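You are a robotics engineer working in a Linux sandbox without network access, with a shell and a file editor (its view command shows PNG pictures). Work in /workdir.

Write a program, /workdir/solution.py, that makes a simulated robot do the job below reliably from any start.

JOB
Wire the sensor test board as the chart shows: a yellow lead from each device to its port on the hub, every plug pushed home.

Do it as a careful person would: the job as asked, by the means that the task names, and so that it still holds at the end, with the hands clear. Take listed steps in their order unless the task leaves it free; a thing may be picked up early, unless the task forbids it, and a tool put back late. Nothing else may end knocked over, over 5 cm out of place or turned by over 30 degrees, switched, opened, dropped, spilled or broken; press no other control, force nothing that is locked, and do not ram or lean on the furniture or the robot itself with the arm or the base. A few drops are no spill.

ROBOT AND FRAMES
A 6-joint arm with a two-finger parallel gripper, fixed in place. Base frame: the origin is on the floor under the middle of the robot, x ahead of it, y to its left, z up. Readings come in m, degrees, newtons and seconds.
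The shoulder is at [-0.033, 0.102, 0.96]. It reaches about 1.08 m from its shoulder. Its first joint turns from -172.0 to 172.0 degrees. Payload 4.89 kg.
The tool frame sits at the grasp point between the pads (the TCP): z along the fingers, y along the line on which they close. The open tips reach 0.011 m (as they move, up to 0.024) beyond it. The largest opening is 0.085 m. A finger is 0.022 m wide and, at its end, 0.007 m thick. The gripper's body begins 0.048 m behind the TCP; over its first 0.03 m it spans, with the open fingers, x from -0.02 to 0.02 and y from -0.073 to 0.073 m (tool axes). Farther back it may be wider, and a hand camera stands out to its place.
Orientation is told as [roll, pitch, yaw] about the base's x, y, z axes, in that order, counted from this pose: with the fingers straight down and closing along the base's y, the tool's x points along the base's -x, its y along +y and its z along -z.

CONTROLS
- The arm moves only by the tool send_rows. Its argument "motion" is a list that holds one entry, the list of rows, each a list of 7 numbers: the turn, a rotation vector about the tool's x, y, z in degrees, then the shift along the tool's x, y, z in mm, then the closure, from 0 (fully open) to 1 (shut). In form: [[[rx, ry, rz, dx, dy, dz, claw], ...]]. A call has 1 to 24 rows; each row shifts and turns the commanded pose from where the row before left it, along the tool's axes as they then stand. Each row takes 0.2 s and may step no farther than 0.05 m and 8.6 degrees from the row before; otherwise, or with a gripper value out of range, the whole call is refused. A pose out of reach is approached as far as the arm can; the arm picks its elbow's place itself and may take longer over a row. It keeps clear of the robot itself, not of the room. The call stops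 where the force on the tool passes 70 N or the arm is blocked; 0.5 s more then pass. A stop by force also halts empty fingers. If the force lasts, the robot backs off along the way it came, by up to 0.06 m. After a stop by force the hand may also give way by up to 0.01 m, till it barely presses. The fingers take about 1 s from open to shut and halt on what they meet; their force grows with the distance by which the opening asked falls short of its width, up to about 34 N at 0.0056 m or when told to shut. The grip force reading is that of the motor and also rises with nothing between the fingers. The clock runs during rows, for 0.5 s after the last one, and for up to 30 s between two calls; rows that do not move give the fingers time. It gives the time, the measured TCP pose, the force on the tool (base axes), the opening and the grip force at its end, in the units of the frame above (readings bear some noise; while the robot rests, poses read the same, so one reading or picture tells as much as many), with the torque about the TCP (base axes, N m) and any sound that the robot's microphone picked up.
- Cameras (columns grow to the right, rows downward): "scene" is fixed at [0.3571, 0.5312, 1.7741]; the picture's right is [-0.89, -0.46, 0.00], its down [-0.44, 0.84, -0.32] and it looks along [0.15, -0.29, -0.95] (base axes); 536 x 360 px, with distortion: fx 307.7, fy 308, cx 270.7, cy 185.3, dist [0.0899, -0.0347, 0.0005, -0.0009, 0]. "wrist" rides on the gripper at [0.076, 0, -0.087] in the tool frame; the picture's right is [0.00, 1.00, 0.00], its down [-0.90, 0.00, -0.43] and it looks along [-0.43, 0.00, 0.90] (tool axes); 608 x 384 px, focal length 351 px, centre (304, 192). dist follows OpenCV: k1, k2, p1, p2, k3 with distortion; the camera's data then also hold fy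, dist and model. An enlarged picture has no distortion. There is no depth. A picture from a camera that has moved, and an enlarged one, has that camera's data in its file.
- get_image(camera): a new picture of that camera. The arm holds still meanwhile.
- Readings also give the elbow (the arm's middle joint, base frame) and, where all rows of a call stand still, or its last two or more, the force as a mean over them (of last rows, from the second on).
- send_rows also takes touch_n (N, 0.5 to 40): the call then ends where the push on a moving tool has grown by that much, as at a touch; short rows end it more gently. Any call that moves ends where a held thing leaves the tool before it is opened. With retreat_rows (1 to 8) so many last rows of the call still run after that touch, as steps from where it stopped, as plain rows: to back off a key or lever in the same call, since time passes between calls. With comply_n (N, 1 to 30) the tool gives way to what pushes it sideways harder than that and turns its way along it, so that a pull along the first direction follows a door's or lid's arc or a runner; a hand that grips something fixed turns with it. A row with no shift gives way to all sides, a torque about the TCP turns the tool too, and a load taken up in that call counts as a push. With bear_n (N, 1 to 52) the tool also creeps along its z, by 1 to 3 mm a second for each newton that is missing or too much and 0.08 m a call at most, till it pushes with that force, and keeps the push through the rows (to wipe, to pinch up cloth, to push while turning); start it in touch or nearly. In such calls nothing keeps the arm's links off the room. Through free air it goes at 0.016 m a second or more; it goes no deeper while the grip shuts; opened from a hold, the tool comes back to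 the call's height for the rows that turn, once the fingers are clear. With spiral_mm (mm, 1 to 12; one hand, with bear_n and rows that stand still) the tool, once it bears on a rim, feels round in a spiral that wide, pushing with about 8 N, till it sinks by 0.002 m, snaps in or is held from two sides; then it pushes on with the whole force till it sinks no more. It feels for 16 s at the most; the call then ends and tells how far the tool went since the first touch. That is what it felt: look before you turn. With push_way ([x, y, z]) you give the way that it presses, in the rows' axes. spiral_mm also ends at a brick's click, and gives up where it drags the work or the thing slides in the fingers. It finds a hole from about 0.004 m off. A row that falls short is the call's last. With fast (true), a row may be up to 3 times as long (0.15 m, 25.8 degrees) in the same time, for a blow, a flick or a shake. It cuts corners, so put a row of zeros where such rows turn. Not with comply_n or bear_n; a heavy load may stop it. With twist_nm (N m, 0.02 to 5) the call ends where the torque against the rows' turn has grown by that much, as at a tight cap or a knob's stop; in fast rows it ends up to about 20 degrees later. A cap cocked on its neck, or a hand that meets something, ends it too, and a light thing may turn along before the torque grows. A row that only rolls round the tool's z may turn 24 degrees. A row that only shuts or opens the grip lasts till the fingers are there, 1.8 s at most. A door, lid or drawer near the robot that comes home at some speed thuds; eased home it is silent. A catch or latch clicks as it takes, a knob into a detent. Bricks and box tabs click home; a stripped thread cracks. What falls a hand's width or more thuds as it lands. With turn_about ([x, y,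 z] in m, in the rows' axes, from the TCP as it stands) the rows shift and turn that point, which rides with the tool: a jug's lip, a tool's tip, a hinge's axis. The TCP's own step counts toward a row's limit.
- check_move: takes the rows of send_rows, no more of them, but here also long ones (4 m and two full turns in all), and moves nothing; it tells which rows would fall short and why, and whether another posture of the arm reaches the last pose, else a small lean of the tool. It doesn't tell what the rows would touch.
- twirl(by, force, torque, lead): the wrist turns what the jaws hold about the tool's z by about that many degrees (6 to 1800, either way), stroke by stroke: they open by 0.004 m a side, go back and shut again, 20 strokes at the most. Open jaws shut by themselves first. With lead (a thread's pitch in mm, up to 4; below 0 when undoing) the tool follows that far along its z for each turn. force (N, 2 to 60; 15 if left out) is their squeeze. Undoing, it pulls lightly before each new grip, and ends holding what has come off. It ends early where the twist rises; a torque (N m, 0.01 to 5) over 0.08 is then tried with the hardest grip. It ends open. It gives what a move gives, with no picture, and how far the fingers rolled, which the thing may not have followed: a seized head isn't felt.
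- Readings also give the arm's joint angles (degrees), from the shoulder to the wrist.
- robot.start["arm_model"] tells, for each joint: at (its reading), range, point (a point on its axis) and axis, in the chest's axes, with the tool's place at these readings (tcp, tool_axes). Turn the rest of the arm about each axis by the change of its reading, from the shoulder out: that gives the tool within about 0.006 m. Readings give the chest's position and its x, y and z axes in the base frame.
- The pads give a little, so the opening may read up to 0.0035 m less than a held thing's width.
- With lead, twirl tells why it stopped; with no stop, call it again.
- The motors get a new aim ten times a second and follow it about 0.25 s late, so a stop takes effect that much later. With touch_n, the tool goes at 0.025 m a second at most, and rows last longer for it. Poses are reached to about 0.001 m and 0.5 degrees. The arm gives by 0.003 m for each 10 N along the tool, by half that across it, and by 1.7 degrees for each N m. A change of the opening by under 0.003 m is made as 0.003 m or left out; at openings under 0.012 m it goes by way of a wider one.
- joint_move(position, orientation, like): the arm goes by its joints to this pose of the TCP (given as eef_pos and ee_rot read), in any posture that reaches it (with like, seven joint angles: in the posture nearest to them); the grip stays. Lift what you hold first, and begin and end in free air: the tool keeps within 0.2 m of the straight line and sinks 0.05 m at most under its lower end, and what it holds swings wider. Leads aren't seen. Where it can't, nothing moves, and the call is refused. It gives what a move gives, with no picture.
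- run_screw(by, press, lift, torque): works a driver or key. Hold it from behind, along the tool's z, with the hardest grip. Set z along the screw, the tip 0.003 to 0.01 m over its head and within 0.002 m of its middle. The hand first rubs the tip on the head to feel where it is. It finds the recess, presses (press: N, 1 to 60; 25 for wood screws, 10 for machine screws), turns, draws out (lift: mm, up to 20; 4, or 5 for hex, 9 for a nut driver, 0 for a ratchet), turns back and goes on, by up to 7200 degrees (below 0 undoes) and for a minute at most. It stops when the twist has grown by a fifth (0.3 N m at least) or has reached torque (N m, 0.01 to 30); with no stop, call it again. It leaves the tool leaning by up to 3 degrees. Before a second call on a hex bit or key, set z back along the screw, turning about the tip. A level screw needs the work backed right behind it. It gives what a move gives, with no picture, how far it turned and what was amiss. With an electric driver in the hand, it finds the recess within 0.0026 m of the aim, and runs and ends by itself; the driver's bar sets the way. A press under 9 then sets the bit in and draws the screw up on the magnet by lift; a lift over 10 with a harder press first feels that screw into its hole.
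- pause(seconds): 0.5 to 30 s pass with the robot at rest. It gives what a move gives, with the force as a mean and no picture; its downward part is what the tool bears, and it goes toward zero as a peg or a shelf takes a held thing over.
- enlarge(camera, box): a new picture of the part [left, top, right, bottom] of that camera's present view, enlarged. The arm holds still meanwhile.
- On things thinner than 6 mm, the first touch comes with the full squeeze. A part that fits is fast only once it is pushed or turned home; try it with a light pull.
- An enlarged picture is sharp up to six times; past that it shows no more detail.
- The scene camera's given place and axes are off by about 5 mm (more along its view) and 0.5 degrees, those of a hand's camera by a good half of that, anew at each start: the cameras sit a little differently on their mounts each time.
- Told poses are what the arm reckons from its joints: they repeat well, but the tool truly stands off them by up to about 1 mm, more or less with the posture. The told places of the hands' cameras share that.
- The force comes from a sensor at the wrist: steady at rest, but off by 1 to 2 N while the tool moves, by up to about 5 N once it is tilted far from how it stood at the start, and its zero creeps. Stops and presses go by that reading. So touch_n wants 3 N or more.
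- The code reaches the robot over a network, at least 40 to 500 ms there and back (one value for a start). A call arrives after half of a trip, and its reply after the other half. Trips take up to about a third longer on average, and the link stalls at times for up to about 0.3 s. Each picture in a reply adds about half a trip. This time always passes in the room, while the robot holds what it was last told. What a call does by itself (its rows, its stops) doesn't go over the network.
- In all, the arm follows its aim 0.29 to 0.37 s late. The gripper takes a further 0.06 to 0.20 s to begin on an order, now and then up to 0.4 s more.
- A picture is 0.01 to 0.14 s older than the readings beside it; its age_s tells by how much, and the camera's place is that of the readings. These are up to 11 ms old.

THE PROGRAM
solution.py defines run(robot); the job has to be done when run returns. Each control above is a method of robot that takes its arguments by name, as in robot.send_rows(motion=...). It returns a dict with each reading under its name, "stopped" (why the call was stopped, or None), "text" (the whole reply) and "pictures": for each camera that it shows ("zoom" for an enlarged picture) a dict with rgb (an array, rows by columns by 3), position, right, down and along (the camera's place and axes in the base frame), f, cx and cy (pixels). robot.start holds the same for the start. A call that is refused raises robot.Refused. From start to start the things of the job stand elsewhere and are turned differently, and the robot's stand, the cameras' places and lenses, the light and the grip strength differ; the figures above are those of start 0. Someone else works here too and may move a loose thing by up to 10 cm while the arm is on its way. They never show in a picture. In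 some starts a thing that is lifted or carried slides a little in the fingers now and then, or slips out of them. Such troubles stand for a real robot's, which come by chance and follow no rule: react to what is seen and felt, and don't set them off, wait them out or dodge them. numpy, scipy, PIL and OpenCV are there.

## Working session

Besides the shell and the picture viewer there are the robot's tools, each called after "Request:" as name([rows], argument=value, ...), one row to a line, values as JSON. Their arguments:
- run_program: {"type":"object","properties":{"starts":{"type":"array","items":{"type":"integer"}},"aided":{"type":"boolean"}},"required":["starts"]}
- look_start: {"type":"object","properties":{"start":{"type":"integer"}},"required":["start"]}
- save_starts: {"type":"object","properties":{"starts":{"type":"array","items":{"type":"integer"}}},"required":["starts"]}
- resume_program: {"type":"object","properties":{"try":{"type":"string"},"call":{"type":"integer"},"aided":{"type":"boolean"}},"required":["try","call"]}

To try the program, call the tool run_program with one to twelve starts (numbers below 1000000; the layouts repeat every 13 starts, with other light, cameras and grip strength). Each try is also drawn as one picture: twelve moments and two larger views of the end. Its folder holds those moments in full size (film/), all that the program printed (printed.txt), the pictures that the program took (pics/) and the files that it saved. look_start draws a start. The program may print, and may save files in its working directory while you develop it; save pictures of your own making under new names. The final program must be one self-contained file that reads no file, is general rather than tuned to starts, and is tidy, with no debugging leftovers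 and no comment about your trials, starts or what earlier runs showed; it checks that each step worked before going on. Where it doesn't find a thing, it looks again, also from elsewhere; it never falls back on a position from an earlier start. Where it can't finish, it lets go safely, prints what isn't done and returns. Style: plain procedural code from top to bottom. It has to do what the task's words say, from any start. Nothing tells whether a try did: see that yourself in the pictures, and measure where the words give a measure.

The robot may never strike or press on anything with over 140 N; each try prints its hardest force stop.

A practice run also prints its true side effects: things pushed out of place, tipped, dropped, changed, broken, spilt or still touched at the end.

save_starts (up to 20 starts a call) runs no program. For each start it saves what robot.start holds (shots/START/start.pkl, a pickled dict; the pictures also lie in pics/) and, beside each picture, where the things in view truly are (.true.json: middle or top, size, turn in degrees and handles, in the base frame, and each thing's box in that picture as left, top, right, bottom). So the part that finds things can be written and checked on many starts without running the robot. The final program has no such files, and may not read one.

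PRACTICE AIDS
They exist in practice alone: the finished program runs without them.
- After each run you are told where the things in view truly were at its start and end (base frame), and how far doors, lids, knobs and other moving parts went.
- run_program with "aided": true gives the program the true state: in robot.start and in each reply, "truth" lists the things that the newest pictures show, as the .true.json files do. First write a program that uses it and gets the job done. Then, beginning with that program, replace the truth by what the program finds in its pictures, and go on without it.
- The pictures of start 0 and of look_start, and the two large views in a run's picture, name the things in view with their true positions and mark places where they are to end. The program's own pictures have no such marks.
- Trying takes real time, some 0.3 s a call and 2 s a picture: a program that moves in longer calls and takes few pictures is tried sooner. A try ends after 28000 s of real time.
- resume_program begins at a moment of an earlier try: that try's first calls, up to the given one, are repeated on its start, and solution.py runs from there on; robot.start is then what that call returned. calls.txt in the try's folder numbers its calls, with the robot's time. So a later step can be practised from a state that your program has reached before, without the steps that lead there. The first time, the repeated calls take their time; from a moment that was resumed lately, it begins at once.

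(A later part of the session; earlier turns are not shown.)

```bash
cd /workdir; sed -n 520,1000p solution.py
```

```text
        ports, names = linear_sum_assignment(np.nan_to_num(cost, nan=9.0))
        if score > 0.7 and cost[ports, names].max() < 0.4:
            place = view.at + (place - view.at) * (height - view.at[2]) / (place[2] - view.at[2])
            S.chart = (place - DRAWING_AT[0] * right - DRAWING_AT[1] * up, yaw)
            return {list(COLOURS)[n]: list(PORTS)[p] for p, n in zip(ports, names) if list(COLOURS)[n]}
    raise Trouble("the chart could not be read")


# ---------------------------------------------------------------- finding plugs

def yellow_of(rgb):
    """How yellow each pixel is, from 0 to 1."""
    red, green, blue = np.moveaxis(cv2.GaussianBlur(rgb, (0, 0), 0.7) * S.balance, -1, 0)
    strength = (np.minimum(red, 1.15 * green) - blue) / (np.maximum(red, green) + 20)
    hue = (green + 3) / (red + 3)
    return (np.clip((strength - 0.12) / 0.2, 0, 1) * np.clip((hue - 0.68) / 0.07, 0, 1)
            * np.clip((1.25 - hue) / 0.1, 0, 1)).astype(np.float32)


def black_of(rgb, yellow):
    """How black each pixel is against the yellow near it, from 0 to 1."""
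    light = cv2.GaussianBlur(rgb, (0, 0), 0.5).max(2)
    nearby = cv2.GaussianBlur(light * yellow, (0, 0), 10) / (cv2.GaussianBlur(yellow, (0, 0), 10) + 1e-3)
    return np.clip((0.62 - light / (nearby + 1)) / 0.16, 0, 1).astype(np.float32)


def draw_plug(eye, rays, face, way, soft):
    """What rays from an eye meet of a plug: shares of its yellow, of its black band and of the air beside it."""
    def edge(distance):
        return 1 / (1 + np.exp(np.clip(-2.5 * distance / soft, -30, 30)))

    def chord(radius):
        half = np.sqrt(np.maximum(radius ** 2 - miss ** 2, 0)) * slant / across
        return depth + half, depth - np.abs(half), depth + np.abs(half)

    def solid(radius, start, stop):
        _, near, far = chord(radius)
        return edge(radius - miss) * edge((far - start) * across) * edge((stop - near) * across)

    off = eye - face
    slant = way @ rays.T
    across = np.sqrt(np.maximum(1 - slant ** 2, 1e-3))
    height = dot(off, way)[..., None]
    reach = (height * slant - off @ rays.T) / across ** 2
    miss = np.sqrt(np.maximum(dot(off, off)[..., None] - height ** 2 - (reach * across) ** 2, 1e-12))
    depth = -height - reach * slant
    entry = chord(RADIUS)[0]
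    body = solid(RADIUS, 0, BODY)
    sleeve = solid(np.interp(depth, [BODY, TAIL], [0.0051, 0.0032]), BODY - 0.002, TAIL)
    band = edge(RADIUS - miss) * edge((entry - BAND[0]) * across) * edge((BAND[1] - entry) * across)
    pin = solid(0.0025, -PIN, 0) * (slant < 0)
    beside = solid(RADIUS + 0.005, 0.003, BODY - 0.003) * (1 - solid(RADIUS + 0.002, -0.01, TAIL + 0.01))
    return np.maximum(body - band, sleeve) * (1 - pin), band, beside


def patch_of(view, middle, step):
    """Rays round a point's image and the yellow and black that they see; None if the picture does not show it."""
    sight = unit(middle - view.at)
    side = unit(np.cross(sight, view.axes[:, 1]))
    grid = plane_grid(middle, side, np.cross(sight, side), (0.027, 0.027), step).reshape(-1, 3)
    grid = grid[np.linalg.norm(grid - middle, axis=1) < 0.027]
    seen = sample(view.yellow, project(view, grid))
    known = np.isfinite(seen)
    if known.mean() < 0.85 or sight @ view.axes[:, 2] < 0:
        return None
    return view.at, unit(grid[known] - view.at), seen[known], sample(view.black, project(view, grid[known]), 0)


def likeness(patches, face, way, soft):
    """How well plugs agree with the patches: about 1 for a true one."""
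    scores = []
    for eye, rays, seen, black in patches:
        yellow, band, beside = (part ** 3 for part in draw_plug(eye, rays, face, way, soft))
        shares = [(part @ colour + 0.3) / (part.sum(-1) + 1)
                  for part, colour in ((yellow, seen), (band, seen), (band, 1 - black), (beside, seen))]
        scores.append(2 * shares[0] - 1 - 0.3 * shares[1] - 0.3 * shares[2] - 0.25 * shares[3])
    return np.mean(scores, axis=0)


def direction(heading, dip):
    return np.stack([np.cos(dip) * np.cos(heading), np.cos(dip) * np.sin(heading), -np.sin(dip) + 0 * heading], -1)


def fit_plug(views, face, way):
    """Refine a plug's pose; with one view only it is taken to lie flat at the given height."""
    patches = [p for p in (patch_of(view, face - 0.017 * way, 0.0007) for view in views) if p]
    if not patches:
        return None
    flat = len(patches) == 1
    side = unit(np.cross(UP, way) + 1e-9)
    moves = np.array([way, side] if flat else [way, side, np.cross(way, side)])

    def pose(x):
        new_way = unit(way + x[len(moves):] @ moves[1:] / 0.015)
        return face + x[:len(moves)] @ moves + 0.017 * (new_way - way), new_way

    def misses(x, soft):
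        gaps = [draw_plug(eye, rays, *pose(x), soft)[0] - seen for eye, rays, seen, _ in patches]
        return np.concatenate(gaps + [x * 50])

    x = np.zeros(2 * len(moves) - 1)
    for soft in (0.0015, 0.0006):
        x = least_squares(lambda mm: misses(mm / 1000, soft), x * 1000 + 0.01, max_nfev=15, xtol=1e-3).x / 1000
    face, way = pose(x)
    if abs(way[2]) < 0.09 and abs((face - 0.017 * way)[2] - S.table - RADIUS) < 0.0015:
        way = unit(way * [1, 1, 0])
        face = np.array([*face[:2], S.table + RADIUS])
    return SimpleNamespace(face=face, way=way, middle=face - 0.017 * way, views=len(patches),
                           score=float(likeness(patches, face, way, 0.0006)))


def thick_spots(view):
    """Rays to the places of a picture where the yellow is thicker than a cord."""
    scale = view.f * max(-view.axes[2, 2], 0.5) / max(view.at[2] - S.table - 0.02, 0.08)
    thick = cv2.GaussianBlur(view.yellow, (0, 0), 0.004 * scale)
    peaks = (thick > 0.6) & (thick == cv2.dilate(thick, np.ones((int(0.012 * scale) | 1,) * 2, np.uint8)))
    labels, count = ndimage.label(peaks)
    pixels = np.reshape(ndimage.center_of_mass(peaks, labels, range(1, count + 1)), (-1, 2))
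    return sight_line(view, pixels[:, ::-1] + 0.5)


def distinct(plugs):
    """The plugs without their doubles, best first."""
    plugs = sorted(plugs, key=lambda p: -p.score)
    return [p for k, p in enumerate(plugs) if all(np.linalg.norm(p.middle - q.middle) > 0.011 for q in plugs[:k])]


def best_plug(views, middle, ways, asides):
    """The plug that fits best about a point, out of the given ways and shifts to the side; None if none does."""
    patches = [p for p in (patch_of(view, middle, 0.0016) for view in views) if p]
    if len(patches) < min(len(views), 2):
        return None
    faces = np.concatenate([middle + ahead * ways + aside * np.cross(UP, ways)
                            for ahead in (0.016, 0.019, 0.022) for aside in asides])
    ways = np.resize(ways, faces.shape)
    scores = likeness(patches, faces, ways, 0.0012)
    plug = fit_plug(views, faces[scores.argmax()], ways[scores.argmax()]) if scores.max() > 0.25 else None
    return plug if plug and plug.score > 0.55 else None


def find_plugs(views):
    """The plugs that the views show, best first. One view finds only those that lie flat."""
    spots = [thick_spots(view) for view in views]
    headings = [np.linspace(0, 2 * np.pi, int(24 * np.cos(dip)) + 1, endpoint=False) for dip in DIPS]
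    any_way = np.concatenate([direction(heading, dip) for heading, dip in zip(headings, DIPS)])
    plugs = []
    for (one, rays), (other, other_rays) in combinations(zip(views, spots), 2):
        for a, b in product(rays, other_rays):
            (s, t), *_ = np.linalg.lstsq(np.array([a, -b]).T, other.at - one.at, rcond=None)
            p, q = one.at + s * a, other.at + t * b
            if np.linalg.norm(p - q) < 0.006 and -0.005 < p[2] - S.table < 0.16 and all(
                    np.linalg.norm(plug.middle - p) > 0.006 for plug in plugs):
                plugs += filter(None, [best_plug(views, (p + q) / 2, any_way, [0])])
    flat = direction(np.radians(np.arange(0, 360, 15)), 0)
    for ray in spots[0]:
        place = views[0].at + ray * (S.table + RADIUS - views[0].at[2]) / ray[2]
        place += np.all(np.abs(to_board(place)[:2]) < (0.14, 0.19)) * PLATE_HEIGHT * ray / ray[2]
        # Plugs that touch make one spot between them, so the places round it are tried too.
        for shift in [0 * UP, *0.008 * flat[::4]]:
            if all(np.linalg.norm(plug.middle - place) > 0.008 or plug.score < 0.88 for plug in plugs):
                plugs += filter(None, [best_plug(views, place + shift, flat, [-0.002, 0.002])])
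    return distinct(plugs)


# ---------------------------------------------------------------- looking for plugs

def heading_yaw(way):
    """The hand's yaw that puts the camera on the given side."""
    return np.degrees(np.arctan2(-way[1], -way[0]))


def loose(plugs):
    """Those of the plugs that do not stand in a socket."""
    return [p for p in plugs
            if all(np.linalg.norm(p.middle - socket_at(name) - 0.017 * UP) > 0.013 for name in S.seated)]


def inspect(place, yaw, span, distance=0.27):
    """The loose plugs round a place, from two views."""
    poses = vantage(place, yaw + (0, 35, -35)[S.attempt % 3], 18, distance, 125, (-0.22 * distance, 0.22 * distance))
    views = []
    for pose in sorted(poses, key=lambda pose: np.linalg.norm(pose[0] - S.at)):
        travel(*pose, headroom=0.14)
        views.append(look(place, span))
    return loose(find_plugs(views))


def scan_side(side):
    """Pictures of the table on one side of the board, and the plugs that lie flat there."""
    travel(*vantage(on_board(0.05, side * 0.26, -SOCKET_HEIGHT), side * 80, 15, 0.42, 125)[0])
    views = [look(on_board(x, side * 0.26, -SOCKET_HEIGHT), 0.44) for x in (-0.05, 0.17)]
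    for view in views:
        view.gap = cv2.distanceTransform(np.uint8(view.yellow < 0.5), cv2.DIST_L2, 3)
    plugs = distinct([p for view in views for p in find_plugs([view]) if side * to_board(p.face)[1] > 0.135])
    return views, plugs


def take_stock(side):
    """Note where the leads lie on one side of the board; gives their plugs."""
    S.sides[side], plugs = scan_side(side)
    S.resting += plugs
    return plugs


def alike(one, other, within):
    return np.linalg.norm(one.middle - other.middle) < within and one.way @ other.way > 0.9


def rested(plug):
    """Whether the plug still lies as it did before the present lead was moved."""
    return any(alike(plug, p, 0.008) for p in S.resting)


def in_open(plug):
    return np.abs(to_board(plug.middle)[:2]).max() > 0.135


def tethered(plug, port, views):
    """Whether the smoothest line of yellow from the plug's tail runs onto the board, with cord left for the port."""
    turns = np.radians(np.arange(-30, 31, 6))
    ends, headings, costs = np.array([plug.face - TAIL * plug.way]), np.arctan2(-plug.way[1:2], -plug.way[0]), [0.0]
    for length in np.arange(0.004, 0.24, 0.004):
        headings = np.add.outer(headings, turns).ravel()
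        ends = np.repeat(ends, len(turns), axis=0) + 0.004 * direction(headings, 0)
        yellow = np.max([sample(view.yellow, project(view, ends), 0) for view in views], axis=0)
        costs = np.add.outer(costs, turns ** 2).ravel() + 1 - yellow
        order = costs.argsort()
        cells = np.round(np.column_stack([ends[order] / 0.001, headings[order] / 0.1]))
        best = order[np.sort(np.unique(cells, axis=0, return_index=True)[1])][:150]
        ends, headings, costs = ends[best], headings[best], costs[best]
        if costs[0] > 8 or np.all(np.abs(to_board(ends[0])[:2]) < (0.14, 0.16)):
            return costs[0] <= 8 and REACH / 2 < length + np.linalg.norm((ends[0] - socket_at(port))[:2]) < REACH
    return False


def tangle(plug, plugs):
    """How near a plug lies to those of the plugs whose cords head across one another."""
    back = np.arange(0.04, 0.135, 0.005)[:, None]
    crossed = [p for p in plugs if any(rod_distance(p.face - back * p.way, q.face, q.face - 0.17 * q.way).min() < 0.008
                                       for q in plugs if q is not p)]
    return sum(np.exp(-np.linalg.norm(plug.middle - p.middle) / 0.04) for p in crossed)


def clutter(points):
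    """How close points on the table are to the leads that were last seen there, from 0 to 1."""
    gaps = [sample(view.gap, project(view, points), 1e3) * np.linalg.norm(points - view.at, axis=-1) / view.f
            for views in S.sides.values() for view in views]
    return np.exp(-np.min(gaps, axis=0) / 0.015)


# ---------------------------------------------------------------- planning

def in_hand(slant):
    """Face and way, in the tool frame, of a plug that is gripped at a slant to the fingers."""
    s, c = np.sin(np.radians(slant)), np.cos(np.radians(slant))
    way, inward = np.array([s, 0, c]), np.sign(slant) * np.array([c, 0, -s])
    corners = np.array([[-FINGER_HALF, 0, FINGER_TIP], [FINGER_HALF, 0, FINGER_TIP]])
    return ((corners @ inward).min() + 0.0058) * inward + ((corners @ way).max() + 0.0035) * way, way


def upright():
    """Face and way, in the tool frame, of a plug that is gripped from behind."""
    return np.array([0, 0, FINGER_TIP + 0.0095]), np.array([0.0, 0.0, 1.0])


def poses_for(face, way, hold, rolls):
    """Tool poses, rolled about a plug's axis, that have the plug in the given hold."""
    level = unit(np.cross(way, UP)) if abs(way[2]) < 0.9999 else np.array([0.0, 1.0, 0.0])
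    rolls = np.radians(np.asarray(rolls))[:, None]
    closing = np.cos(rolls) * level + np.sin(rolls) * np.cross(way, level)
    outside = np.stack([np.broadcast_to(way, closing.shape), closing, np.cross(way, closing)], -1)
    axes = outside @ np.array([hold[1], [0, 1, 0], np.cross(hold[1], [0, 1, 0])])
    return face - axes @ hold[0], axes


def grips(plug, slant, others):
    """Tool poses that grip a plug at a slant, with their costs."""
    rolls = np.array([0, 5, -5, 10, -10, 15, -15, 25, -25, 45, -45, 70, -70, 90])
    at, axes = poses_for(plug.face, plug.way, in_hand(slant), np.concatenate([rolls, rolls + 180]))
    points, radii, _ = body_points(at, axes, JAWS)
    lift = np.clip(0.0006 - (room_at(points[:, :12]) - radii[:12]).min(-1), 0, 0.003)
    at = at + lift[:, None] * UP
    cost = strain(at, axes, JAWS, others, 0.001) + 0.5 * strain(at + 0.06 * UP, axes, JAWS)
    return at, axes, cost + 2 * axes[:, 2, 1] ** 2 + 250 * lift


def cord_side(hold, axes):
    """The level direction in which the cord leaves the hand while its plug points down."""
    return unit(axes[..., 0] * [1, 1, 0]) * (1 if hold[1][0] < -0.4 else -1)


def insertions(hold, name, toward):
    """Tool poses that have a held plug home in a socket, with their costs. The cord should leave toward a place."""
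    at, axes = poses_for(socket_at(name) + SEAT * UP, -UP, hold, range(0, 360, 10))
    cost = strain(at, axes, 0.022, slack=0.001) + 0.5 * strain(at + 0.1 * UP, axes, 0.022)
    away = cord_side(hold, axes)
    eyes = at + axes @ (LENS + 0.02 * LENS_AXES[:, 2])
    cost += sum(0.5 * np.exp(-np.linalg.norm(eyes - socket_at(n) - 0.06 * UP, axis=1) / 0.03) for n in S.seated)
    cost += 0.6 * (np.arccos(np.clip(away @ unit((toward - socket_at(name)) * [1, 1, 0]), -1, 1)) / (np.pi / 2)) ** 2
    return at, axes, cost


def plan_grip(plug, others, name=None, toward=None):
    """The cheapest grip of a plug, for a socket or else just to move it: its cost and the tool pose."""
    best = (np.inf, None)
    for slant in (25, 30, 35, 40, 45, -35, -45) if name else (45, 60, 75, 90, 105, -60, -75, -90):
        at, axes, cost = grips(plug, slant, others)
        if name and np.isfinite(cost.min()):
            cost += insertions(in_hand(slant), name, toward)[2].min() + abs(slant) / 25 + 0.5 * (slant < 0)
        elif not name:
            cost += axes[:, 2, 2] + 1
        if cost.min() < best[0]:
            best = (cost.min(), (at[cost.argmin()], axes[cost.argmin()]))
    return best


def lying(face, way):
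    """A plug as it would lie flat there."""
    on_plate = np.all(np.abs(to_board(face)[:2]) < (0.15, 0.2))
    face = np.array([*face[:2], S.table + RADIUS + on_plate * PLATE_HEIGHT])
    return SimpleNamespace(face=face, way=way, middle=face - 0.017 * way, views=0)


def crowding(plug):
    """How much is in the way of a plug that is to lie there."""
    line = plug.face + np.linspace(0.02, -0.07, 7)[:, None] * plug.way
    return clutter(line).mean() + np.exp(-(room_at(line + 0.03 * UP).min() - 0.01) / 0.008)


def awkwardness(plug):
    """How hard a plug that is left there will be to grip at a slant, though it may settle a little differently."""
    settled = [lying(plug.face - back * plug.way, spin(turn) @ plug.way)
               for back, turn in ((0, 0), (0.02, 0), (0, 0.35), (0, -0.35))]
    return np.mean([min(5, *(grips(p, slant, [])[2].min() + slant / 25 for slant in (35, 45))) for p in settled])


def landing(port, side):
    """Where to set down a lead's free plug while its other plug goes into the port."""
    def cost(plug):
        x, y, _ = to_board(plug.face)
        return (2 * crowding(plug) + awkwardness(plug) + 40 * x ** 2 + 5 * (side * y < 0)
                + sum(2 * np.exp(-np.linalg.norm(plug.face - tried) / 0.05) for tried in S.landings))

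    places = [lying(socket_at(port) + 0.25 * way, way) for way in direction(np.radians(np.arange(0, 360, 8)), 0)]
    spot = min((p for p in places if abs(to_board(p.face)[0] - 0.005) < 0.095), key=cost).face
    S.landings.append(spot)
    return spot


def slide_in(plug, others):
    """For a plug with others close by: a grip from above, and a start from which the fingers push those aside."""
    at, axes, cost = grips(plug, 90, [])
    for ahead in (0.045, 0.06, -0.05, -0.07):
        start = ahead * unit(plug.way * [1, 1, 0])
        total = cost + strain(at + start, axes, JAWS, others, 0.001) + strain(at + start / 2, axes, JAWS, slack=0.001)
        if np.isfinite(total.min()):
            return (at[total.argmin()], axes[total.argmin()]), start
    return None, None


# ---------------------------------------------------------------- gripping and plugging in

def take(plug, pose, start=0 * UP):
    """Grip a plug with the tool in the given pose, coming down at an offset from there, and lift it a little."""
    at, axes = pose
    face, way = (plug.face - at) @ axes, plug.way @ axes
    back = unit(UP - 0.6 * axes[:, 2])
    travel(at + start + 0.035 * back, axes, headroom=0.14)
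    for gap in (0.012, 0.0):
        close = fit_plug([look(plug.middle, 0.09)], plug.face, plug.way)
        if close is None or close.score < 0.45 or np.linalg.norm(close.middle - plug.middle) > 0.006:
            S.shunned.append(plug.middle)
            raise Trouble("the plug is no longer where it was seen")
        if close.score > 0.6:
            at, plug = at + close.middle - plug.middle, close
        glide([(at + start + (gap + 0.003) * back, axes), (at + start + gap * back, axes)], step=0.008)
    if start.any():
        glide([(at, axes)], step=0.004, touch_n=8)
    set_grip(0)
    S.stray = plug.middle
    if holding():
        S.held = (face * [1, 0, 1], way)
        S.resting = [p for p in S.resting if not alike(p, plug, 0.008)]
        if in_open(plug):
            glide([(at + 0.03 * UP, axes)], step=0.012)
        elif not glide([(at + 0.13 * UP, axes)], step=0.004, touch_n=5) and holding():
            glide([(at + 0.004 * UP, axes)], step=0.004, touch_n=8)
            release()
            S.shunned.append(plug.middle)
            raise Trouble("another cord is caught with the plug")
    if not holding():
        S.shunned.append(plug.middle)
        raise Trouble("the plug was missed")


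def held_upright():
    return abs(S.held[1][0]) < 0.3


def measure_hold(pushed):
    """Find how the held plug sits between the fingers, from the edges of its band and body."""
    face, way = S.held
    view = look(S.at + S.axes @ (face - 0.01 * way), 0.1)
    slant = np.arctan2(way[0], way[2])
    # Seen from behind, a slide looks like a shift to the side, and the shift is the likelier one.
    spread = (0.0008, 0.002, 0.14 if pushed else 0.05) if held_upright() else (0.004, 0.0012, 0.14)
    changes = np.array(list(product(*(np.linspace(-3, 3, n) for n in (81, 13, 25)))))
    slide, side, turn = (changes * spread).T[..., None]
    ways = np.hstack([np.sin(slant + turn), 0 * turn, np.cos(slant + turn)])
    faces = face + 0.015 * (ways - way) + slide * way + side * np.cross([0, 1, 0], way)
    fronts = np.cross([0, 1, 0], ways) * np.sign(np.cross([0, 1, 0], way) @ (LENS - face))
    arc = np.radians(np.linspace(-50, 50, 7))[:, None]
    rim = 0.007 * (np.cos(arc) * fronts[:, None] + np.sin(arc) * [0, 1, 0])
    pixels_per_mm = view.f / 130
    red = cv2.GaussianBlur(np.log(view.rgb[..., 0] + 8), (0, 0), 0.35 * pixels_per_mm)
    rise = np.gradient(red, axis=0) * pixels_per_mm * (-1 if (way @ LENS_AXES)[1] > 0 else 1)
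    edges = [view.tool_at + ((faces - s * ways)[:, None] + rim) @ view.tool_axes.T for s in EDGES]
    steps = [sample(rise, project(view, edge), 0).mean(-1) for edge in edges]
    band = np.minimum(-steps[0], 1) + np.minimum(steps[1], 1)
    score = band + np.minimum(np.abs(steps[2]), 0.5) - 0.03 * dot(changes, changes)
    k = score.argmax()
    if min(-steps[0][k], steps[1][k]) > 0.18:
        S.held = (faces[k], ways[k])


def see_socket(name):
    """The socket's place as the camera shows it now, or as surveyed if its hole does not stand out."""
    view = look(socket_at(name) + 0.01 * UP, 0.1)
    step = 0.0002
    grid = plane_grid(socket_at(name), np.eye(3)[0], np.eye(3)[1], (0.0075, 0.0075), step)
    patch = plane_grid(np.zeros(3), np.eye(3)[0], np.eye(3)[1], (0.0055, 0.0055), step)
    hole = np.clip((np.linalg.norm(patch, axis=-1) - 0.0031) / 0.0005 + 0.5, 0, 1)
    score, place = best_match(flatten(view, view.rgb.mean(2), grid), hole)
    return grid[place] if score > 0.8 and np.linalg.norm(grid[place] - socket_at(name)) < 0.0013 else socket_at(name)


def pose_over(place, hold, axes):
    """The tool pose, turned like the given axes, that has a plug upright with its face at the place."""
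    places, turns = poses_for(place, -UP, hold, range(0, 360, 2))
    k = dot(turns[:, :, 1], axes[:, 1]).argmax()
    return places[k], turns[k]


def sweep(at, axes, attempt):
    """Circle the pin just over its socket, to shed the cords under the plug and push away those near the hole."""
    middle = at + (PIN + 0.002) * UP
    angles = 2.4 * attempt + (-1) ** attempt * np.radians(np.arange(0, 451, 30))
    for radius in (0.012, 0.009, 0.006):
        circle = middle + radius * direction(angles, 0)
        if np.isfinite(strain(circle, np.array([axes] * len(circle)), 0.016)).all():
            glide([(circle[0] + 0.007 * UP, axes)], step=0.008)
            glide([(circle[0] - 0.005 * UP, axes)], step=0.0015, touch_n=4)
            rise = (S.at[2] + 0.002 - middle[2]) * UP
            glide([(place + rise, axes) for place in (circle[0], *circle, middle)], step=0.007)
            return


def feel_length(height):
    """The pin stood beside the hole with the tool this far above its aim: that tells how far the plug sticks out."""
    excess = height - PIN + SEAT
    if held_upright() and 0.002 < abs(excess) < 0.012:
        S.held = (S.held[0] + excess * S.held[1], S.held[1])


def probe(at, axes, clear):
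    """Go over to a pose at a clear height above it and sink to a touch; gives the height that is left."""
    clear = np.clip(clear, 0.015, 0.025)
    glide([(np.array([*S.at[:2], at[2] + clear + 0.001]), axes), (at + clear * UP, axes)], step=0.006)
    glide([(at - 0.008 * UP, axes)], step=0.002, touch_n=10)
    return S.at[2] - at[2]


def find_hole(at, axes):
    """Lower the pin where it should enter, then round that place, until it sinks in; gives how far off, or None."""
    frame = np.array([unit(np.cross(UP, axes[:, 1])), unit(axes[:, 1] * [1, 1, 0])])
    shifts = 0.0028 * np.array([(0, 0), (1, 0), (-1, 0), (0, 1), (0, -1), (2, 0), (-2, 0)]) @ frame
    heights = []
    for shift in shifts:
        heights.append(probe(at + shift, axes, heights[-1] + 0.004 if heights else 0))
        if heights[-1] < 0.0075:
            return np.linalg.norm(shift)
```

```bash
cd /workdir; sed -n 1000,1600p solution.py
```

```text
            return np.linalg.norm(shift)
    level = sorted(heights)[2]
    feel_length(level)
    if min(heights) > level - 0.0024:
        return None
    shift = shifts[np.argmin(heights)]
    probe(at + shift, axes, level + 0.004)
    return np.linalg.norm(shift)


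def press(depth, force, stroke):
    """Push down on a plug; tells whether it snapped in after a full stroke, which a cord under it would cut short."""
    S.heard, start = "", S.at[2]
    glide([(S.at - depth * UP, S.axes)], step=0.002, touch_n=force)
    return "snap" in S.heard and start - S.at[2] > stroke


def push_home(name, at, axes, attempt):
    """Push the held plug into the socket below it; tells whether it is home."""
    S.heard, stroke = "", STROKE if attempt < 6 else -STROKE
    shift = find_hole(at, axes)
    if shift is not None:
        home = "snap" in S.heard or press(0.015, 22, stroke)
        if "snap" in S.heard:
            return home
    height = S.at[2] - at[2]
    if not (attempt % 3 == 2 or shift is not None and shift < 0.003 and height < 0.0047):
        return False
    if pin_caught():
        return press_shoulder(name, stroke)
    if shift is not None:
        feel_length(height + 0.001)
    return False


def pin_caught():
    """Whether the held plug's pin is in a hole: it then resists a small move to either side."""
    at, axes = S.at + 0.0005 * UP, S.axes
    pushes = []
    for side in (1, -1):
        glide([(at + side * 0.003 * axes[:, 1], axes)] * 3)
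        pushes.append(S.reply["contact_force"] @ axes[:, 1])
    glide([(at, axes)])
    return pushes[1] - pushes[0] > 10.5


def release():
    """Ease off and open the fingers a little."""
    glide([(S.at + 0.0005 * UP, S.axes)])
    set_grip(JAWS)
    S.held = None


def duck(side):
    """Slip out from under a cord: dip the side of the hand on which it lies, and back away from there."""
    tilted = Rotation.from_rotvec(0.5 * np.cross(UP, side)).as_matrix() @ S.axes
    poses = [(S.at - 0.02 * UP, S.axes), (S.at - 0.05 * side - 0.01 * UP, tilted), (S.at - 0.1 * side, tilted)]
    if all(np.isfinite(strain(*pose, JAWS)) for pose in poses):
        glide(poses, step=0.004, turn=2.0, touch_n=4.5)


def withdraw():
    """Draw the open fingers back from a plug and up, without pulling on a cord that lies over the hand."""
    back, rest = -S.axes[:, 2], np.array(S.reply["ft_torque"])
    path = [S.at + 0.02 * back + 0.01 * UP, S.at + 0.05 * back + 0.07 * UP]
    for _ in range(4):
        top = np.array([*path[-1][:2], max(path[-1][2], S.table + 0.2)])
        if glide([(place, S.axes) for place in (*path, top)], step=0.004, touch_n=5) or "reach" in S.halt:
            return
        duck(unit(np.cross(S.reply["ft_torque"] - rest, UP) + 1e-6 * S.axes[:, 0] * [1, 1, 0]))
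        path = [S.at]


def grip_from_behind(name, rise=0.0):
    """Bring the open fingers upright over a plug that stands in this socket, and shut them."""
    at, axes = pose_over(socket_at(name) + (SEAT + rise) * UP, upright(), S.axes)
    glide([(at + 0.003 * UP, axes), (at, axes)], step=0.01, turn=5.0)
    set_grip(0)


def press_shoulder(name, stroke):
    """Let a half-inserted plug find its own line, and push on its shoulder; if it is not home then, grip it again."""
    release()
    grip_from_behind(name, 0.027)
    home = press(0.02, 28, stroke)
    if not home:
        release()
        grip_from_behind(name, 0.003)
        if not holding():
            raise Trouble("the plug fell out of its socket")
        S.held = upright()
    return home


def plug_in(name, toward):
    """Push the held plug home and open the fingers; each further try has the hand turned another way."""
    tried = []
    for attempt in range(9):
        places, turns, cost = insertions(S.held, name, toward)
        cost += sum(np.clip(turns[:, :, 1] @ closing - 0.7, 0, 1) * 4 for closing in tried)
        if not np.isfinite(cost.min()):
            raise Trouble("the plug cannot be brought to its socket as it is held")
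        at, axes = places[cost.argmin()], turns[cost.argmin()]
        travel(at + HOVER * UP, axes, headroom=0.12)
        measure_hold(attempt > 0)
        at, axes = pose_over(socket_at(name) + SEAT * UP, S.held, axes)
        glide([(at + 0.028 * UP, axes), (at + 0.025 * UP, axes)], step=0.016)
        if S.halt or not holding():
            raise Trouble("the plug did not get to its socket")
        at, axes = pose_over(see_socket(name) + SEAT * UP, S.held, axes)
        if attempt:
            sweep(at, axes, attempt)
        if push_home(name, at, axes, attempt):
            S.seated.append(name)
            release()
            return
        tried.append(axes[:, 1])
        glide([(S.at + 0.02 * UP, S.axes)], step=0.005)
    raise Trouble("the plug did not go home")


def pull_out(name):
    """With the fingers open round a seated plug or just above it: grip it from behind and pull it out."""
    grip_from_behind(name)
    if not holding() or S.reply["grip_width"] > 0.0155:
        raise Trouble("the seated plug was not gripped cleanly")
    S.heard, others_popped = "", S.popped
    glide([(S.at + 0.018 * UP, S.axes)], step=0.003, touch_n=35)
    if "pop" not in S.heard and S.halt:
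        raise Trouble("the plug did not come out")
    S.seated.remove(name)
    S.held, S.popped = upright(), others_popped


def lift_lead():
    """Raise the held plug, from another side where its lead catches; tells whether the lead came clear."""
    for k in range(6):
        inward = unit((S.chest - S.at) * [1, 1, 0])
        tops = np.array([[*S.at[:2], S.table + height] + shift * inward
                         for height in (0.45, 0.4, 0.35, 0.3, 0.2) for shift in (0, 0.05, 0.1, 0.15)])
        top = tops[arm_at(tops + 0.04 * UP, np.array([S.axes] * len(tops)))[2].argmax()]
        first = np.array([*S.at[:2], max(S.at[2], S.table + 0.15)])
        clear = glide([(first, S.axes), (top, S.axes)], step=0.004, touch_n=5 + 0.3 * k)
        if not holding():
            raise Trouble("the plug slipped out of the fingers")
        if clear or "out of reach" in S.halt:
            return True
        lower = np.array([*S.at[:2], max(S.at[2] - 0.05, min(S.at[2], S.table + 0.15))])
        glide([(lower, S.axes)], step=0.01)
        if lower[2] > S.table + 0.14:
            glide([(lower + 0.05 * direction(2.4 * k, 0), S.axes)], step=0.004, touch_n=4)
    return False


def lay_out(name, port, spot):
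    """Lift the whole lead and trail its free plug over the spot, in line with the port, on the way to a socket."""
    at, axes, cost = insertions(S.held, name, spot)
    inward = unit((socket_at(port) - spot) * [1, 1, 0])
    over = at - socket_at(name) + spot - 0.05 * cord_side(S.held, axes) - (0.02 if name == port else 0.06) * inward
    path = [over + 0.32 * UP, over + 0.25 * UP, over + 0.08 * inward + 0.225 * UP]
    k = (cost + 10 * sum(~arm_at(places, axes)[2] for places in path)).argmin()
    crosses_board = to_board(S.at)[1] * np.sign(to_board(spot)[1]) < 0.15
    travel(path[0][k], axes[k], headroom=0.42 if crosses_board else 0.34)
    note(S.robot.pause(seconds=1.5))
    glide([(places[k], axes[k]) for places in path[1:]] + [(at[k] + HOVER * UP, axes[k])], step=0.02)
    S.stray = spot
    if not holding():
        raise Trouble("the plug slipped out of the fingers")


def put_down(choices):
    """Lay the held plug flat at the best of the given places, and let go."""
    options = []
    now = S.axes @ S.held[1]
    for plug in choices:
        at, axes = poses_for(plug.face + 0.001 * UP, plug.way, S.held, (0, 180))
        cost = strain(at, axes, JAWS, slack=0.003) + 0.4 * (2 - axes[:, :, 1] @ S.axes[:, 1] - plug.way @ now)
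        if np.isfinite(cost.min()):
            cost += 2 * crowding(plug) + 2 * np.linalg.norm(plug.face - S.at) + awkwardness(plug) + sum(
                np.exp(-np.linalg.norm(plug.face - tried) / 0.02) for tried in S.landings)
            options.append((cost.min(), at[cost.argmin()], axes[cost.argmin()], plug))
    if not options:
        raise Trouble("there is no place to lay the plug")
    _, at, axes, plug = min(options, key=lambda option: option[0])
    travel(at + 0.02 * UP, axes, headroom=0.06)
    glide([(at, axes)], step=0.004, touch_n=5)
    release()
    withdraw()
    S.stray = plug.middle
    S.landings.append(plug.face)
    return plug


def drag_aside(plug, others):
    """Draw a plug that lies against something aside by its cord; gives it as it should lie then, or None."""
    side = 0.035 * unit(np.cross(UP, plug.way))
    shift = max((side, -side), key=lambda s: room_at(plug.middle + np.outer([0.4, 1], s) + 0.015 * UP, others).min())
    width = 0.013 if any(np.linalg.norm(p.middle - plug.middle) < 0.03 for p in others) else JAWS
    for back, depth, turn in product(np.arange(0.048, 0.09, 0.008), (0.01, 0.005), (0, 180)):
        cord = plug.face - back * plug.way
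        floor = lying(cord, plug.way).face[2] - RADIUS
        at = np.array([*cord[:2], max(cord[2] - depth, floor + 0.0005) + FINGER_TIP])
        axes = attitude(heading_yaw(plug.way) + turn, 0)
        if all(np.isfinite(strain(place, axes, width, others, 0.001)) for place in (at, at + shift + 0.005 * UP)):
            travel(at + 0.04 * UP, axes, headroom=0.14)
            set_grip(width)
            glide([(at, axes)], step=0.004, touch_n=6)
            set_grip(0)
            glide([(S.at + 0.008 * UP, axes), (S.at + shift + 0.008 * UP, axes)], step=0.004, touch_n=6)
            release()
            withdraw()
            S.stray = plug.middle + shift
            return SimpleNamespace(middle=plug.middle + shift, way=plug.way, views=0)
    return None


def beside_board(side):
    """Places for a loose lead's plug next to the board."""
    return [lying(on_board(x, side * y), spin(S.yaw) @ direction(np.radians(heading * side), 0))
            for x, y, heading in product((-0.07, -0.02, 0.03, 0.08), (0.22, 0.26), (-40, -65, -90))]


def round_socket(name, side):
    """Places on one side of the board for the free plug of a lead that is in this socket."""
    ways = direction(np.radians(np.arange(0, 360, 12)), 0)
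    places = [lying(socket_at(name) + 0.215 * way + TAIL * spin(turn) @ way, spin(turn) @ way)
              for way in ways for turn in (0, 0.45, -0.45, 0.9, -0.9)]
    return [p for p in places if abs(to_board(p.face)[0]) < 0.12 and side * to_board(p.face)[1] > 0.16]


def fresh(plug):
    """Whether the plug has given trouble less than twice where it lies."""
    return sum(np.linalg.norm(plug.middle - place) < 0.012 for place in S.shunned) < 2


def confirm(plugs, within=0.02):
    """The first of the plugs that a close look bears out and the others round it, or None."""
    for plug in filter(fresh, plugs):
        seen = inspect(plug.middle, heading_yaw(plug.way), 0.2)
        sure = [p for p in seen
                if p.score > 0.72 or plug.views > 1 and p.score + plug.score > 1.3 and alike(p, plug, 0.003)]
        nearest = min(sure, key=lambda p: np.linalg.norm(p.middle - plug.middle), default=None)
        if nearest and np.linalg.norm(nearest.middle - plug.middle) < within:
            return nearest, [p for p in seen if p is not nearest and p.score > 0.65]
        if not sure and plug.views > 1 and plug.score > 0.78:
            return plug, []
        S.shunned += [plug.middle] * 2
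    return None


def pick_up(plug, others, name, toward, places):
    """Grip a plug so that it can go into the socket; one that lies badly is first moved to one of the places."""
    for count in range(S.attempt, S.attempt + 4):
        pose = plan_grip(plug, others, name, toward)[1]
        if pose:
            return take(plug, pose)
        pose, start = plan_grip(plug, others)[1], 0 * UP
        moved = drag_aside(plug, others) if pose is None and count % 2 == 0 else None
        if pose is None and moved is None:
            pose, start = slide_in(plug, others)
        if pose:
            take(plug, pose, start)
            moved = put_down(places)
        moved = moved or drag_aside(plug, others)
        if moved is None:
            break
        found = confirm([moved], 0.08)
        if not found or rested(found[0]):
            raise Trouble("the plug is not where it was put")
        plug, others = found
    S.shunned += [plug.middle] * 2
    raise Trouble("the plug cannot be gripped where it lies")


# ---------------------------------------------------------------- the job

def half_wired():
    return [device for device, port in S.pairs.items() if (device in S.seated) != (port in S.seated)]


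def unfinished():
    return [device for device in DEVICES if device not in S.seated or S.pairs[device] not in S.seated]


def over_board(side):
    return [on_board(x, side * y) for y in (0.1, -0.1) for x in (-0.06, 0.08)]


def search(places, doubt):
    """Look at the places in turn for a plug whose doubt is under 1; gives it and the others round it, or None."""
    for place in places:
        plugs = inspect(np.array([*place[:2], S.table + 0.015]), -80 * np.sign(to_board(place)[1]), 0.4, 0.32)
        found = confirm(sorted((p for p in plugs if doubt(p) < 1), key=lambda p: doubt(p) - 2 * p.score))
        if found and doubt(found[0]) < 1:
            return found
    return None


def take_lead(first, port, side):
    """Grip a loose lead by a plug, a dropped lead before a fresh one; gives the spot for its other plug."""
    found = None
    if S.stray is not None or S.fallen:
        places = [on_board(0, side * 0.22) if S.stray is None else S.stray, *over_board(side)]
        found = search(places, lambda p: rested(p) + 0.5 * (not in_open(p)))
    S.fallen = False
    plugs = take_stock(side)
    spot = landing(port, side)

    def cost(plug):
        grip = plan_grip(plug, [p for p in plugs if p is not plug], first, spot)[0] + 1.5 * tangle(plug, plugs)
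        return min(grip, 5) + 8 * np.linalg.norm(plug.face - spot) + 10 * max(0.8 - plug.score, 0)

    found = found or confirm(sorted(plugs, key=cost))
    if not found:
        plugs = take_stock(-side)
        found = confirm(sorted(plugs, key=cost))
    table = [on_board(x, side * y) for y in (0.3, -0.3, 0.45, -0.45) for x in (-0.07, 0.15)]
    found = found or search(over_board(side) + table, lambda p: 0.5 * (not in_open(p)))
    if not found:
        S.shunned.clear()
        raise Trouble("no loose lead was found")
    plug, others = found
    pick_up(plug, others, first, spot, beside_board(np.sign(to_board(plug.face)[1])))
    if S.setbacks and not lift_lead():
        raise Trouble("the lead is caught")
    return spot


def take_back(name):
    """Pull a half-wired lead out by the plug in this socket, and lift it clear of the others."""
    at, axes = poses_for(socket_at(name) + SEAT * UP, -UP, upright(), range(0, 360, 10))
    heading = spin(S.yaw) @ direction(np.pi / 2 + 1.1 * S.setbacks, 0)
    cost = strain(at, axes, JAWS) + strain(at + 0.3 * UP, axes, JAWS).clip(0, 2) + 3 * (axes[:, :, 1] @ heading) ** 2
    k = cost.argmin()
    travel(at[k] + HOVER * UP, axes[k], headroom=0.14)
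    if not glide([(at[k] + 0.003 * UP, axes[k])], step=0.005, touch_n=10):
        raise Trouble("the fingers did not get down to the seated plug")
    pull_out(name)
    if not lift_lead():
        plug_in(name, S.landings[-1])
        S.stray = S.landings[-1]
        raise Trouble("the lead is caught")


def finish_lead(device, port):
    """Find the free plug of the lead that is in the port, and push it into the device."""
    def doubt(plug):
        out = (plug.face - socket_at(port)) * [1, 1, 0]
        if rested(plug) or np.linalg.norm(out) > REACH or len(half_wired()) > 1 and not in_open(plug):
            return np.inf
        untied = 0.1 if not in_open(plug) else 0 if tethered(plug, port, views) else np.inf if len(moved) > 1 else 0.7
        return untied + 1 - unit(plug.way * [1, 1, 0]) @ unit(out)

    side = np.sign(to_board(S.stray)[1])
    views, plugs = scan_side(side)
    moved = [p for p in plugs if not rested(p)]
    if len(moved) > 1:
        S.sides[side] = views
    if sum(tethered(p, port, views) for p in moved) > 1 and len(S.landings) < 3:
        S.resting, S.stray = S.resting + moved, None
        raise Trouble("another lead lies with the free plug")
    places = [S.stray, on_board(0.1, 0.22 * side), on_board(-0.1, 0.22 * side)]
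    found = search(places, doubt) or search(places + over_board(side), lambda p: doubt(p) / 2.11)
    if not found:
        S.stray = None
        raise Trouble("the lead's free plug was not found")
    S.resting += [p for p in plugs if np.linalg.norm(p.middle - found[0].middle) > 0.012]
    pick_up(*found, device, socket_at(port), round_socket(port, side))
    plug_in(device, socket_at(port))
    withdraw()


def empty_sockets(yaws, pitch):
    """Those of the sockets thought to be filled in which no plug shows, as seen from three sides."""
    shares = []
    for yaw in yaws:
        travel(*vantage(S.origin + 0.02 * UP, np.degrees(S.yaw) + yaw, pitch, 0.44, 135)[0])
        view = look(S.origin + 0.02 * UP, 0.52)
        row = []
        for name in S.seated:
            front = unit((view.at - socket_at(name)) * [1, 1, 0])
            rim = RADIUS * np.array([spin(angle) @ front for angle in (-0.6, 0, 0.6)])
            points = socket_at(name) + rim + np.array([0.014, 0.019, 0.024])[:, None, None] * UP
            row.append(sample(view.yellow, project(view, points)).mean())
        shares.append(row)
    return [name for name, seen in zip(S.seated, np.transpose(shares)) if np.sum(seen < 0.5) >= 2]


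def check_plugs():
    """Strike the plugs that have come out from the list; if one was heard to, look twice for it."""
    empty = empty_sockets((0, 85, -85), 8)
    if S.popped and not empty:
        empty = empty_sockets((-45, 45, 120), -12)
    for name in empty:
        print(f"The plug in socket {name} has come out")
    S.seated, S.popped = [name for name in S.seated if name not in empty], False
    S.fallen |= any(set(pair) & set(empty) and not set(pair) & set(S.seated) for pair in S.pairs.items())


def let_go():
    """After trouble: set down what the hand still holds beside the hub, open it and rise."""
    if S.held and S.reply["grip_width"] > 0.0015:
        side = 1 if to_board(S.at if S.stray is None else S.stray)[1] > 0 else -1
        S.stray = on_board(0, side * 0.2, -SOCKET_HEIGHT)
        at, axes = poses_for(S.stray + 0.03 * UP, -UP, S.held, range(0, 360, 10))
        cost = np.minimum(strain(at, axes, JAWS), 9) - axes[:, :, 1] @ S.axes[:, 1]
        glide(route((at[cost.argmin()], axes[cost.argmin()]), 0.12), step=0.005, turn=3.0, touch_n=7)
        glide([(np.array([*S.at[:2], at[cost.argmin(), 2] - 0.025]), S.axes)], step=0.004, touch_n=4)
    release()
    withdraw()


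def wire(device, port):
    """Bring the lead of a device on from where it stands: first into the port, then into the device."""
    side = np.sign(PORTS[port][1] if abs(PORTS[port][1]) > 0.04 else DEVICES[device][1] or PORTS[port][1])
    if port not in S.seated or S.stray is None:
        first = port
        if device in S.seated or port in S.seated:
            spot = landing(port, side)
            take_back(device if device in S.seated else port)
        else:
            # Among other leads only an upright hand keeps clear, so the grip is changed in the device's socket.
            first = port if len(S.seated) < 6 else device
            spot = take_lead(first, port, side)
        lay_out(first, port, spot)
        plug_in(first, spot)
        if first != port:
            pull_out(first)
            plug_in(port, spot)
        withdraw()
    finish_lead(device, port)


def connect(device, port):
    """Wire one device, with fresh tries after trouble."""
    S.landings, S.shunned, S.stray = [], [], None
    for attempt in range(TRIES):
        S.attempt = attempt
        try:
            wire(device, port)
            return
        except Trouble as trouble:
            print(f"{device}: {trouble}")
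            S.setbacks += 1
            let_go()
        if S.popped:
            check_plugs()
        if attempt % 4 == 3 and port in S.seated:
            S.stray = None


def turn_of(device):
    """Sort key: outer ports come first, and of these and of the rest those that another lead will lie over."""
    port = S.pairs[device]
    over = [rod_distance(socket_at(port), socket_at(other), socket_at(S.pairs[other]))
            for other in DEVICES if other != device]
    return abs(PORTS[port][1]) < 0.04, min(over)


def work():
    """Wire the devices in turn: a lead that is half in comes first, one that would not go in comes last."""
    failures = dict.fromkeys(DEVICES, 0)
    for _ in range(16):
        todo = [device for device in unfinished() if failures[device] < 2]
        if not todo:
            return
        device = min(todo, key=lambda d: (failures[d], d not in half_wired(), turn_of(d)))
        connect(device, S.pairs[device])
        failures[device] += device in unfinished()
        if S.popped or not unfinished():
            check_plugs()


def run(robot):
    S.robot, S.chest, S.focal = robot, np.array(robot.start["chest position"]), robot.start["pictures"]["wrist"]["f"]
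    S.table, S.origin, S.chart, S.pairs = S.chest[2] - 0.22, None, None, {}
    S.mount, S.balance = np.zeros(6), np.ones(3)
    S.claw, S.held, S.heard, S.popped = 0.0, None, "", False
    S.seated, S.sides, S.resting, S.stray, S.fallen = [], {}, [], None, False
    S.setbacks, S.attempt = 0, 0
    note(robot.start)
    S.aim = (S.at, S.axes)
    try:
        survey_board()
        S.pairs = read_chart()
        set_grip(JAWS)
        take_stock(-1)
        work()
    except (Trouble, robot.Refused) as trouble:
        print("Stopped:", trouble)
        S.aim = (S.at, S.axes)
        with suppress(robot.Refused):
            let_go()
    for device in unfinished():
        print("Not done: the lead of", device)
```

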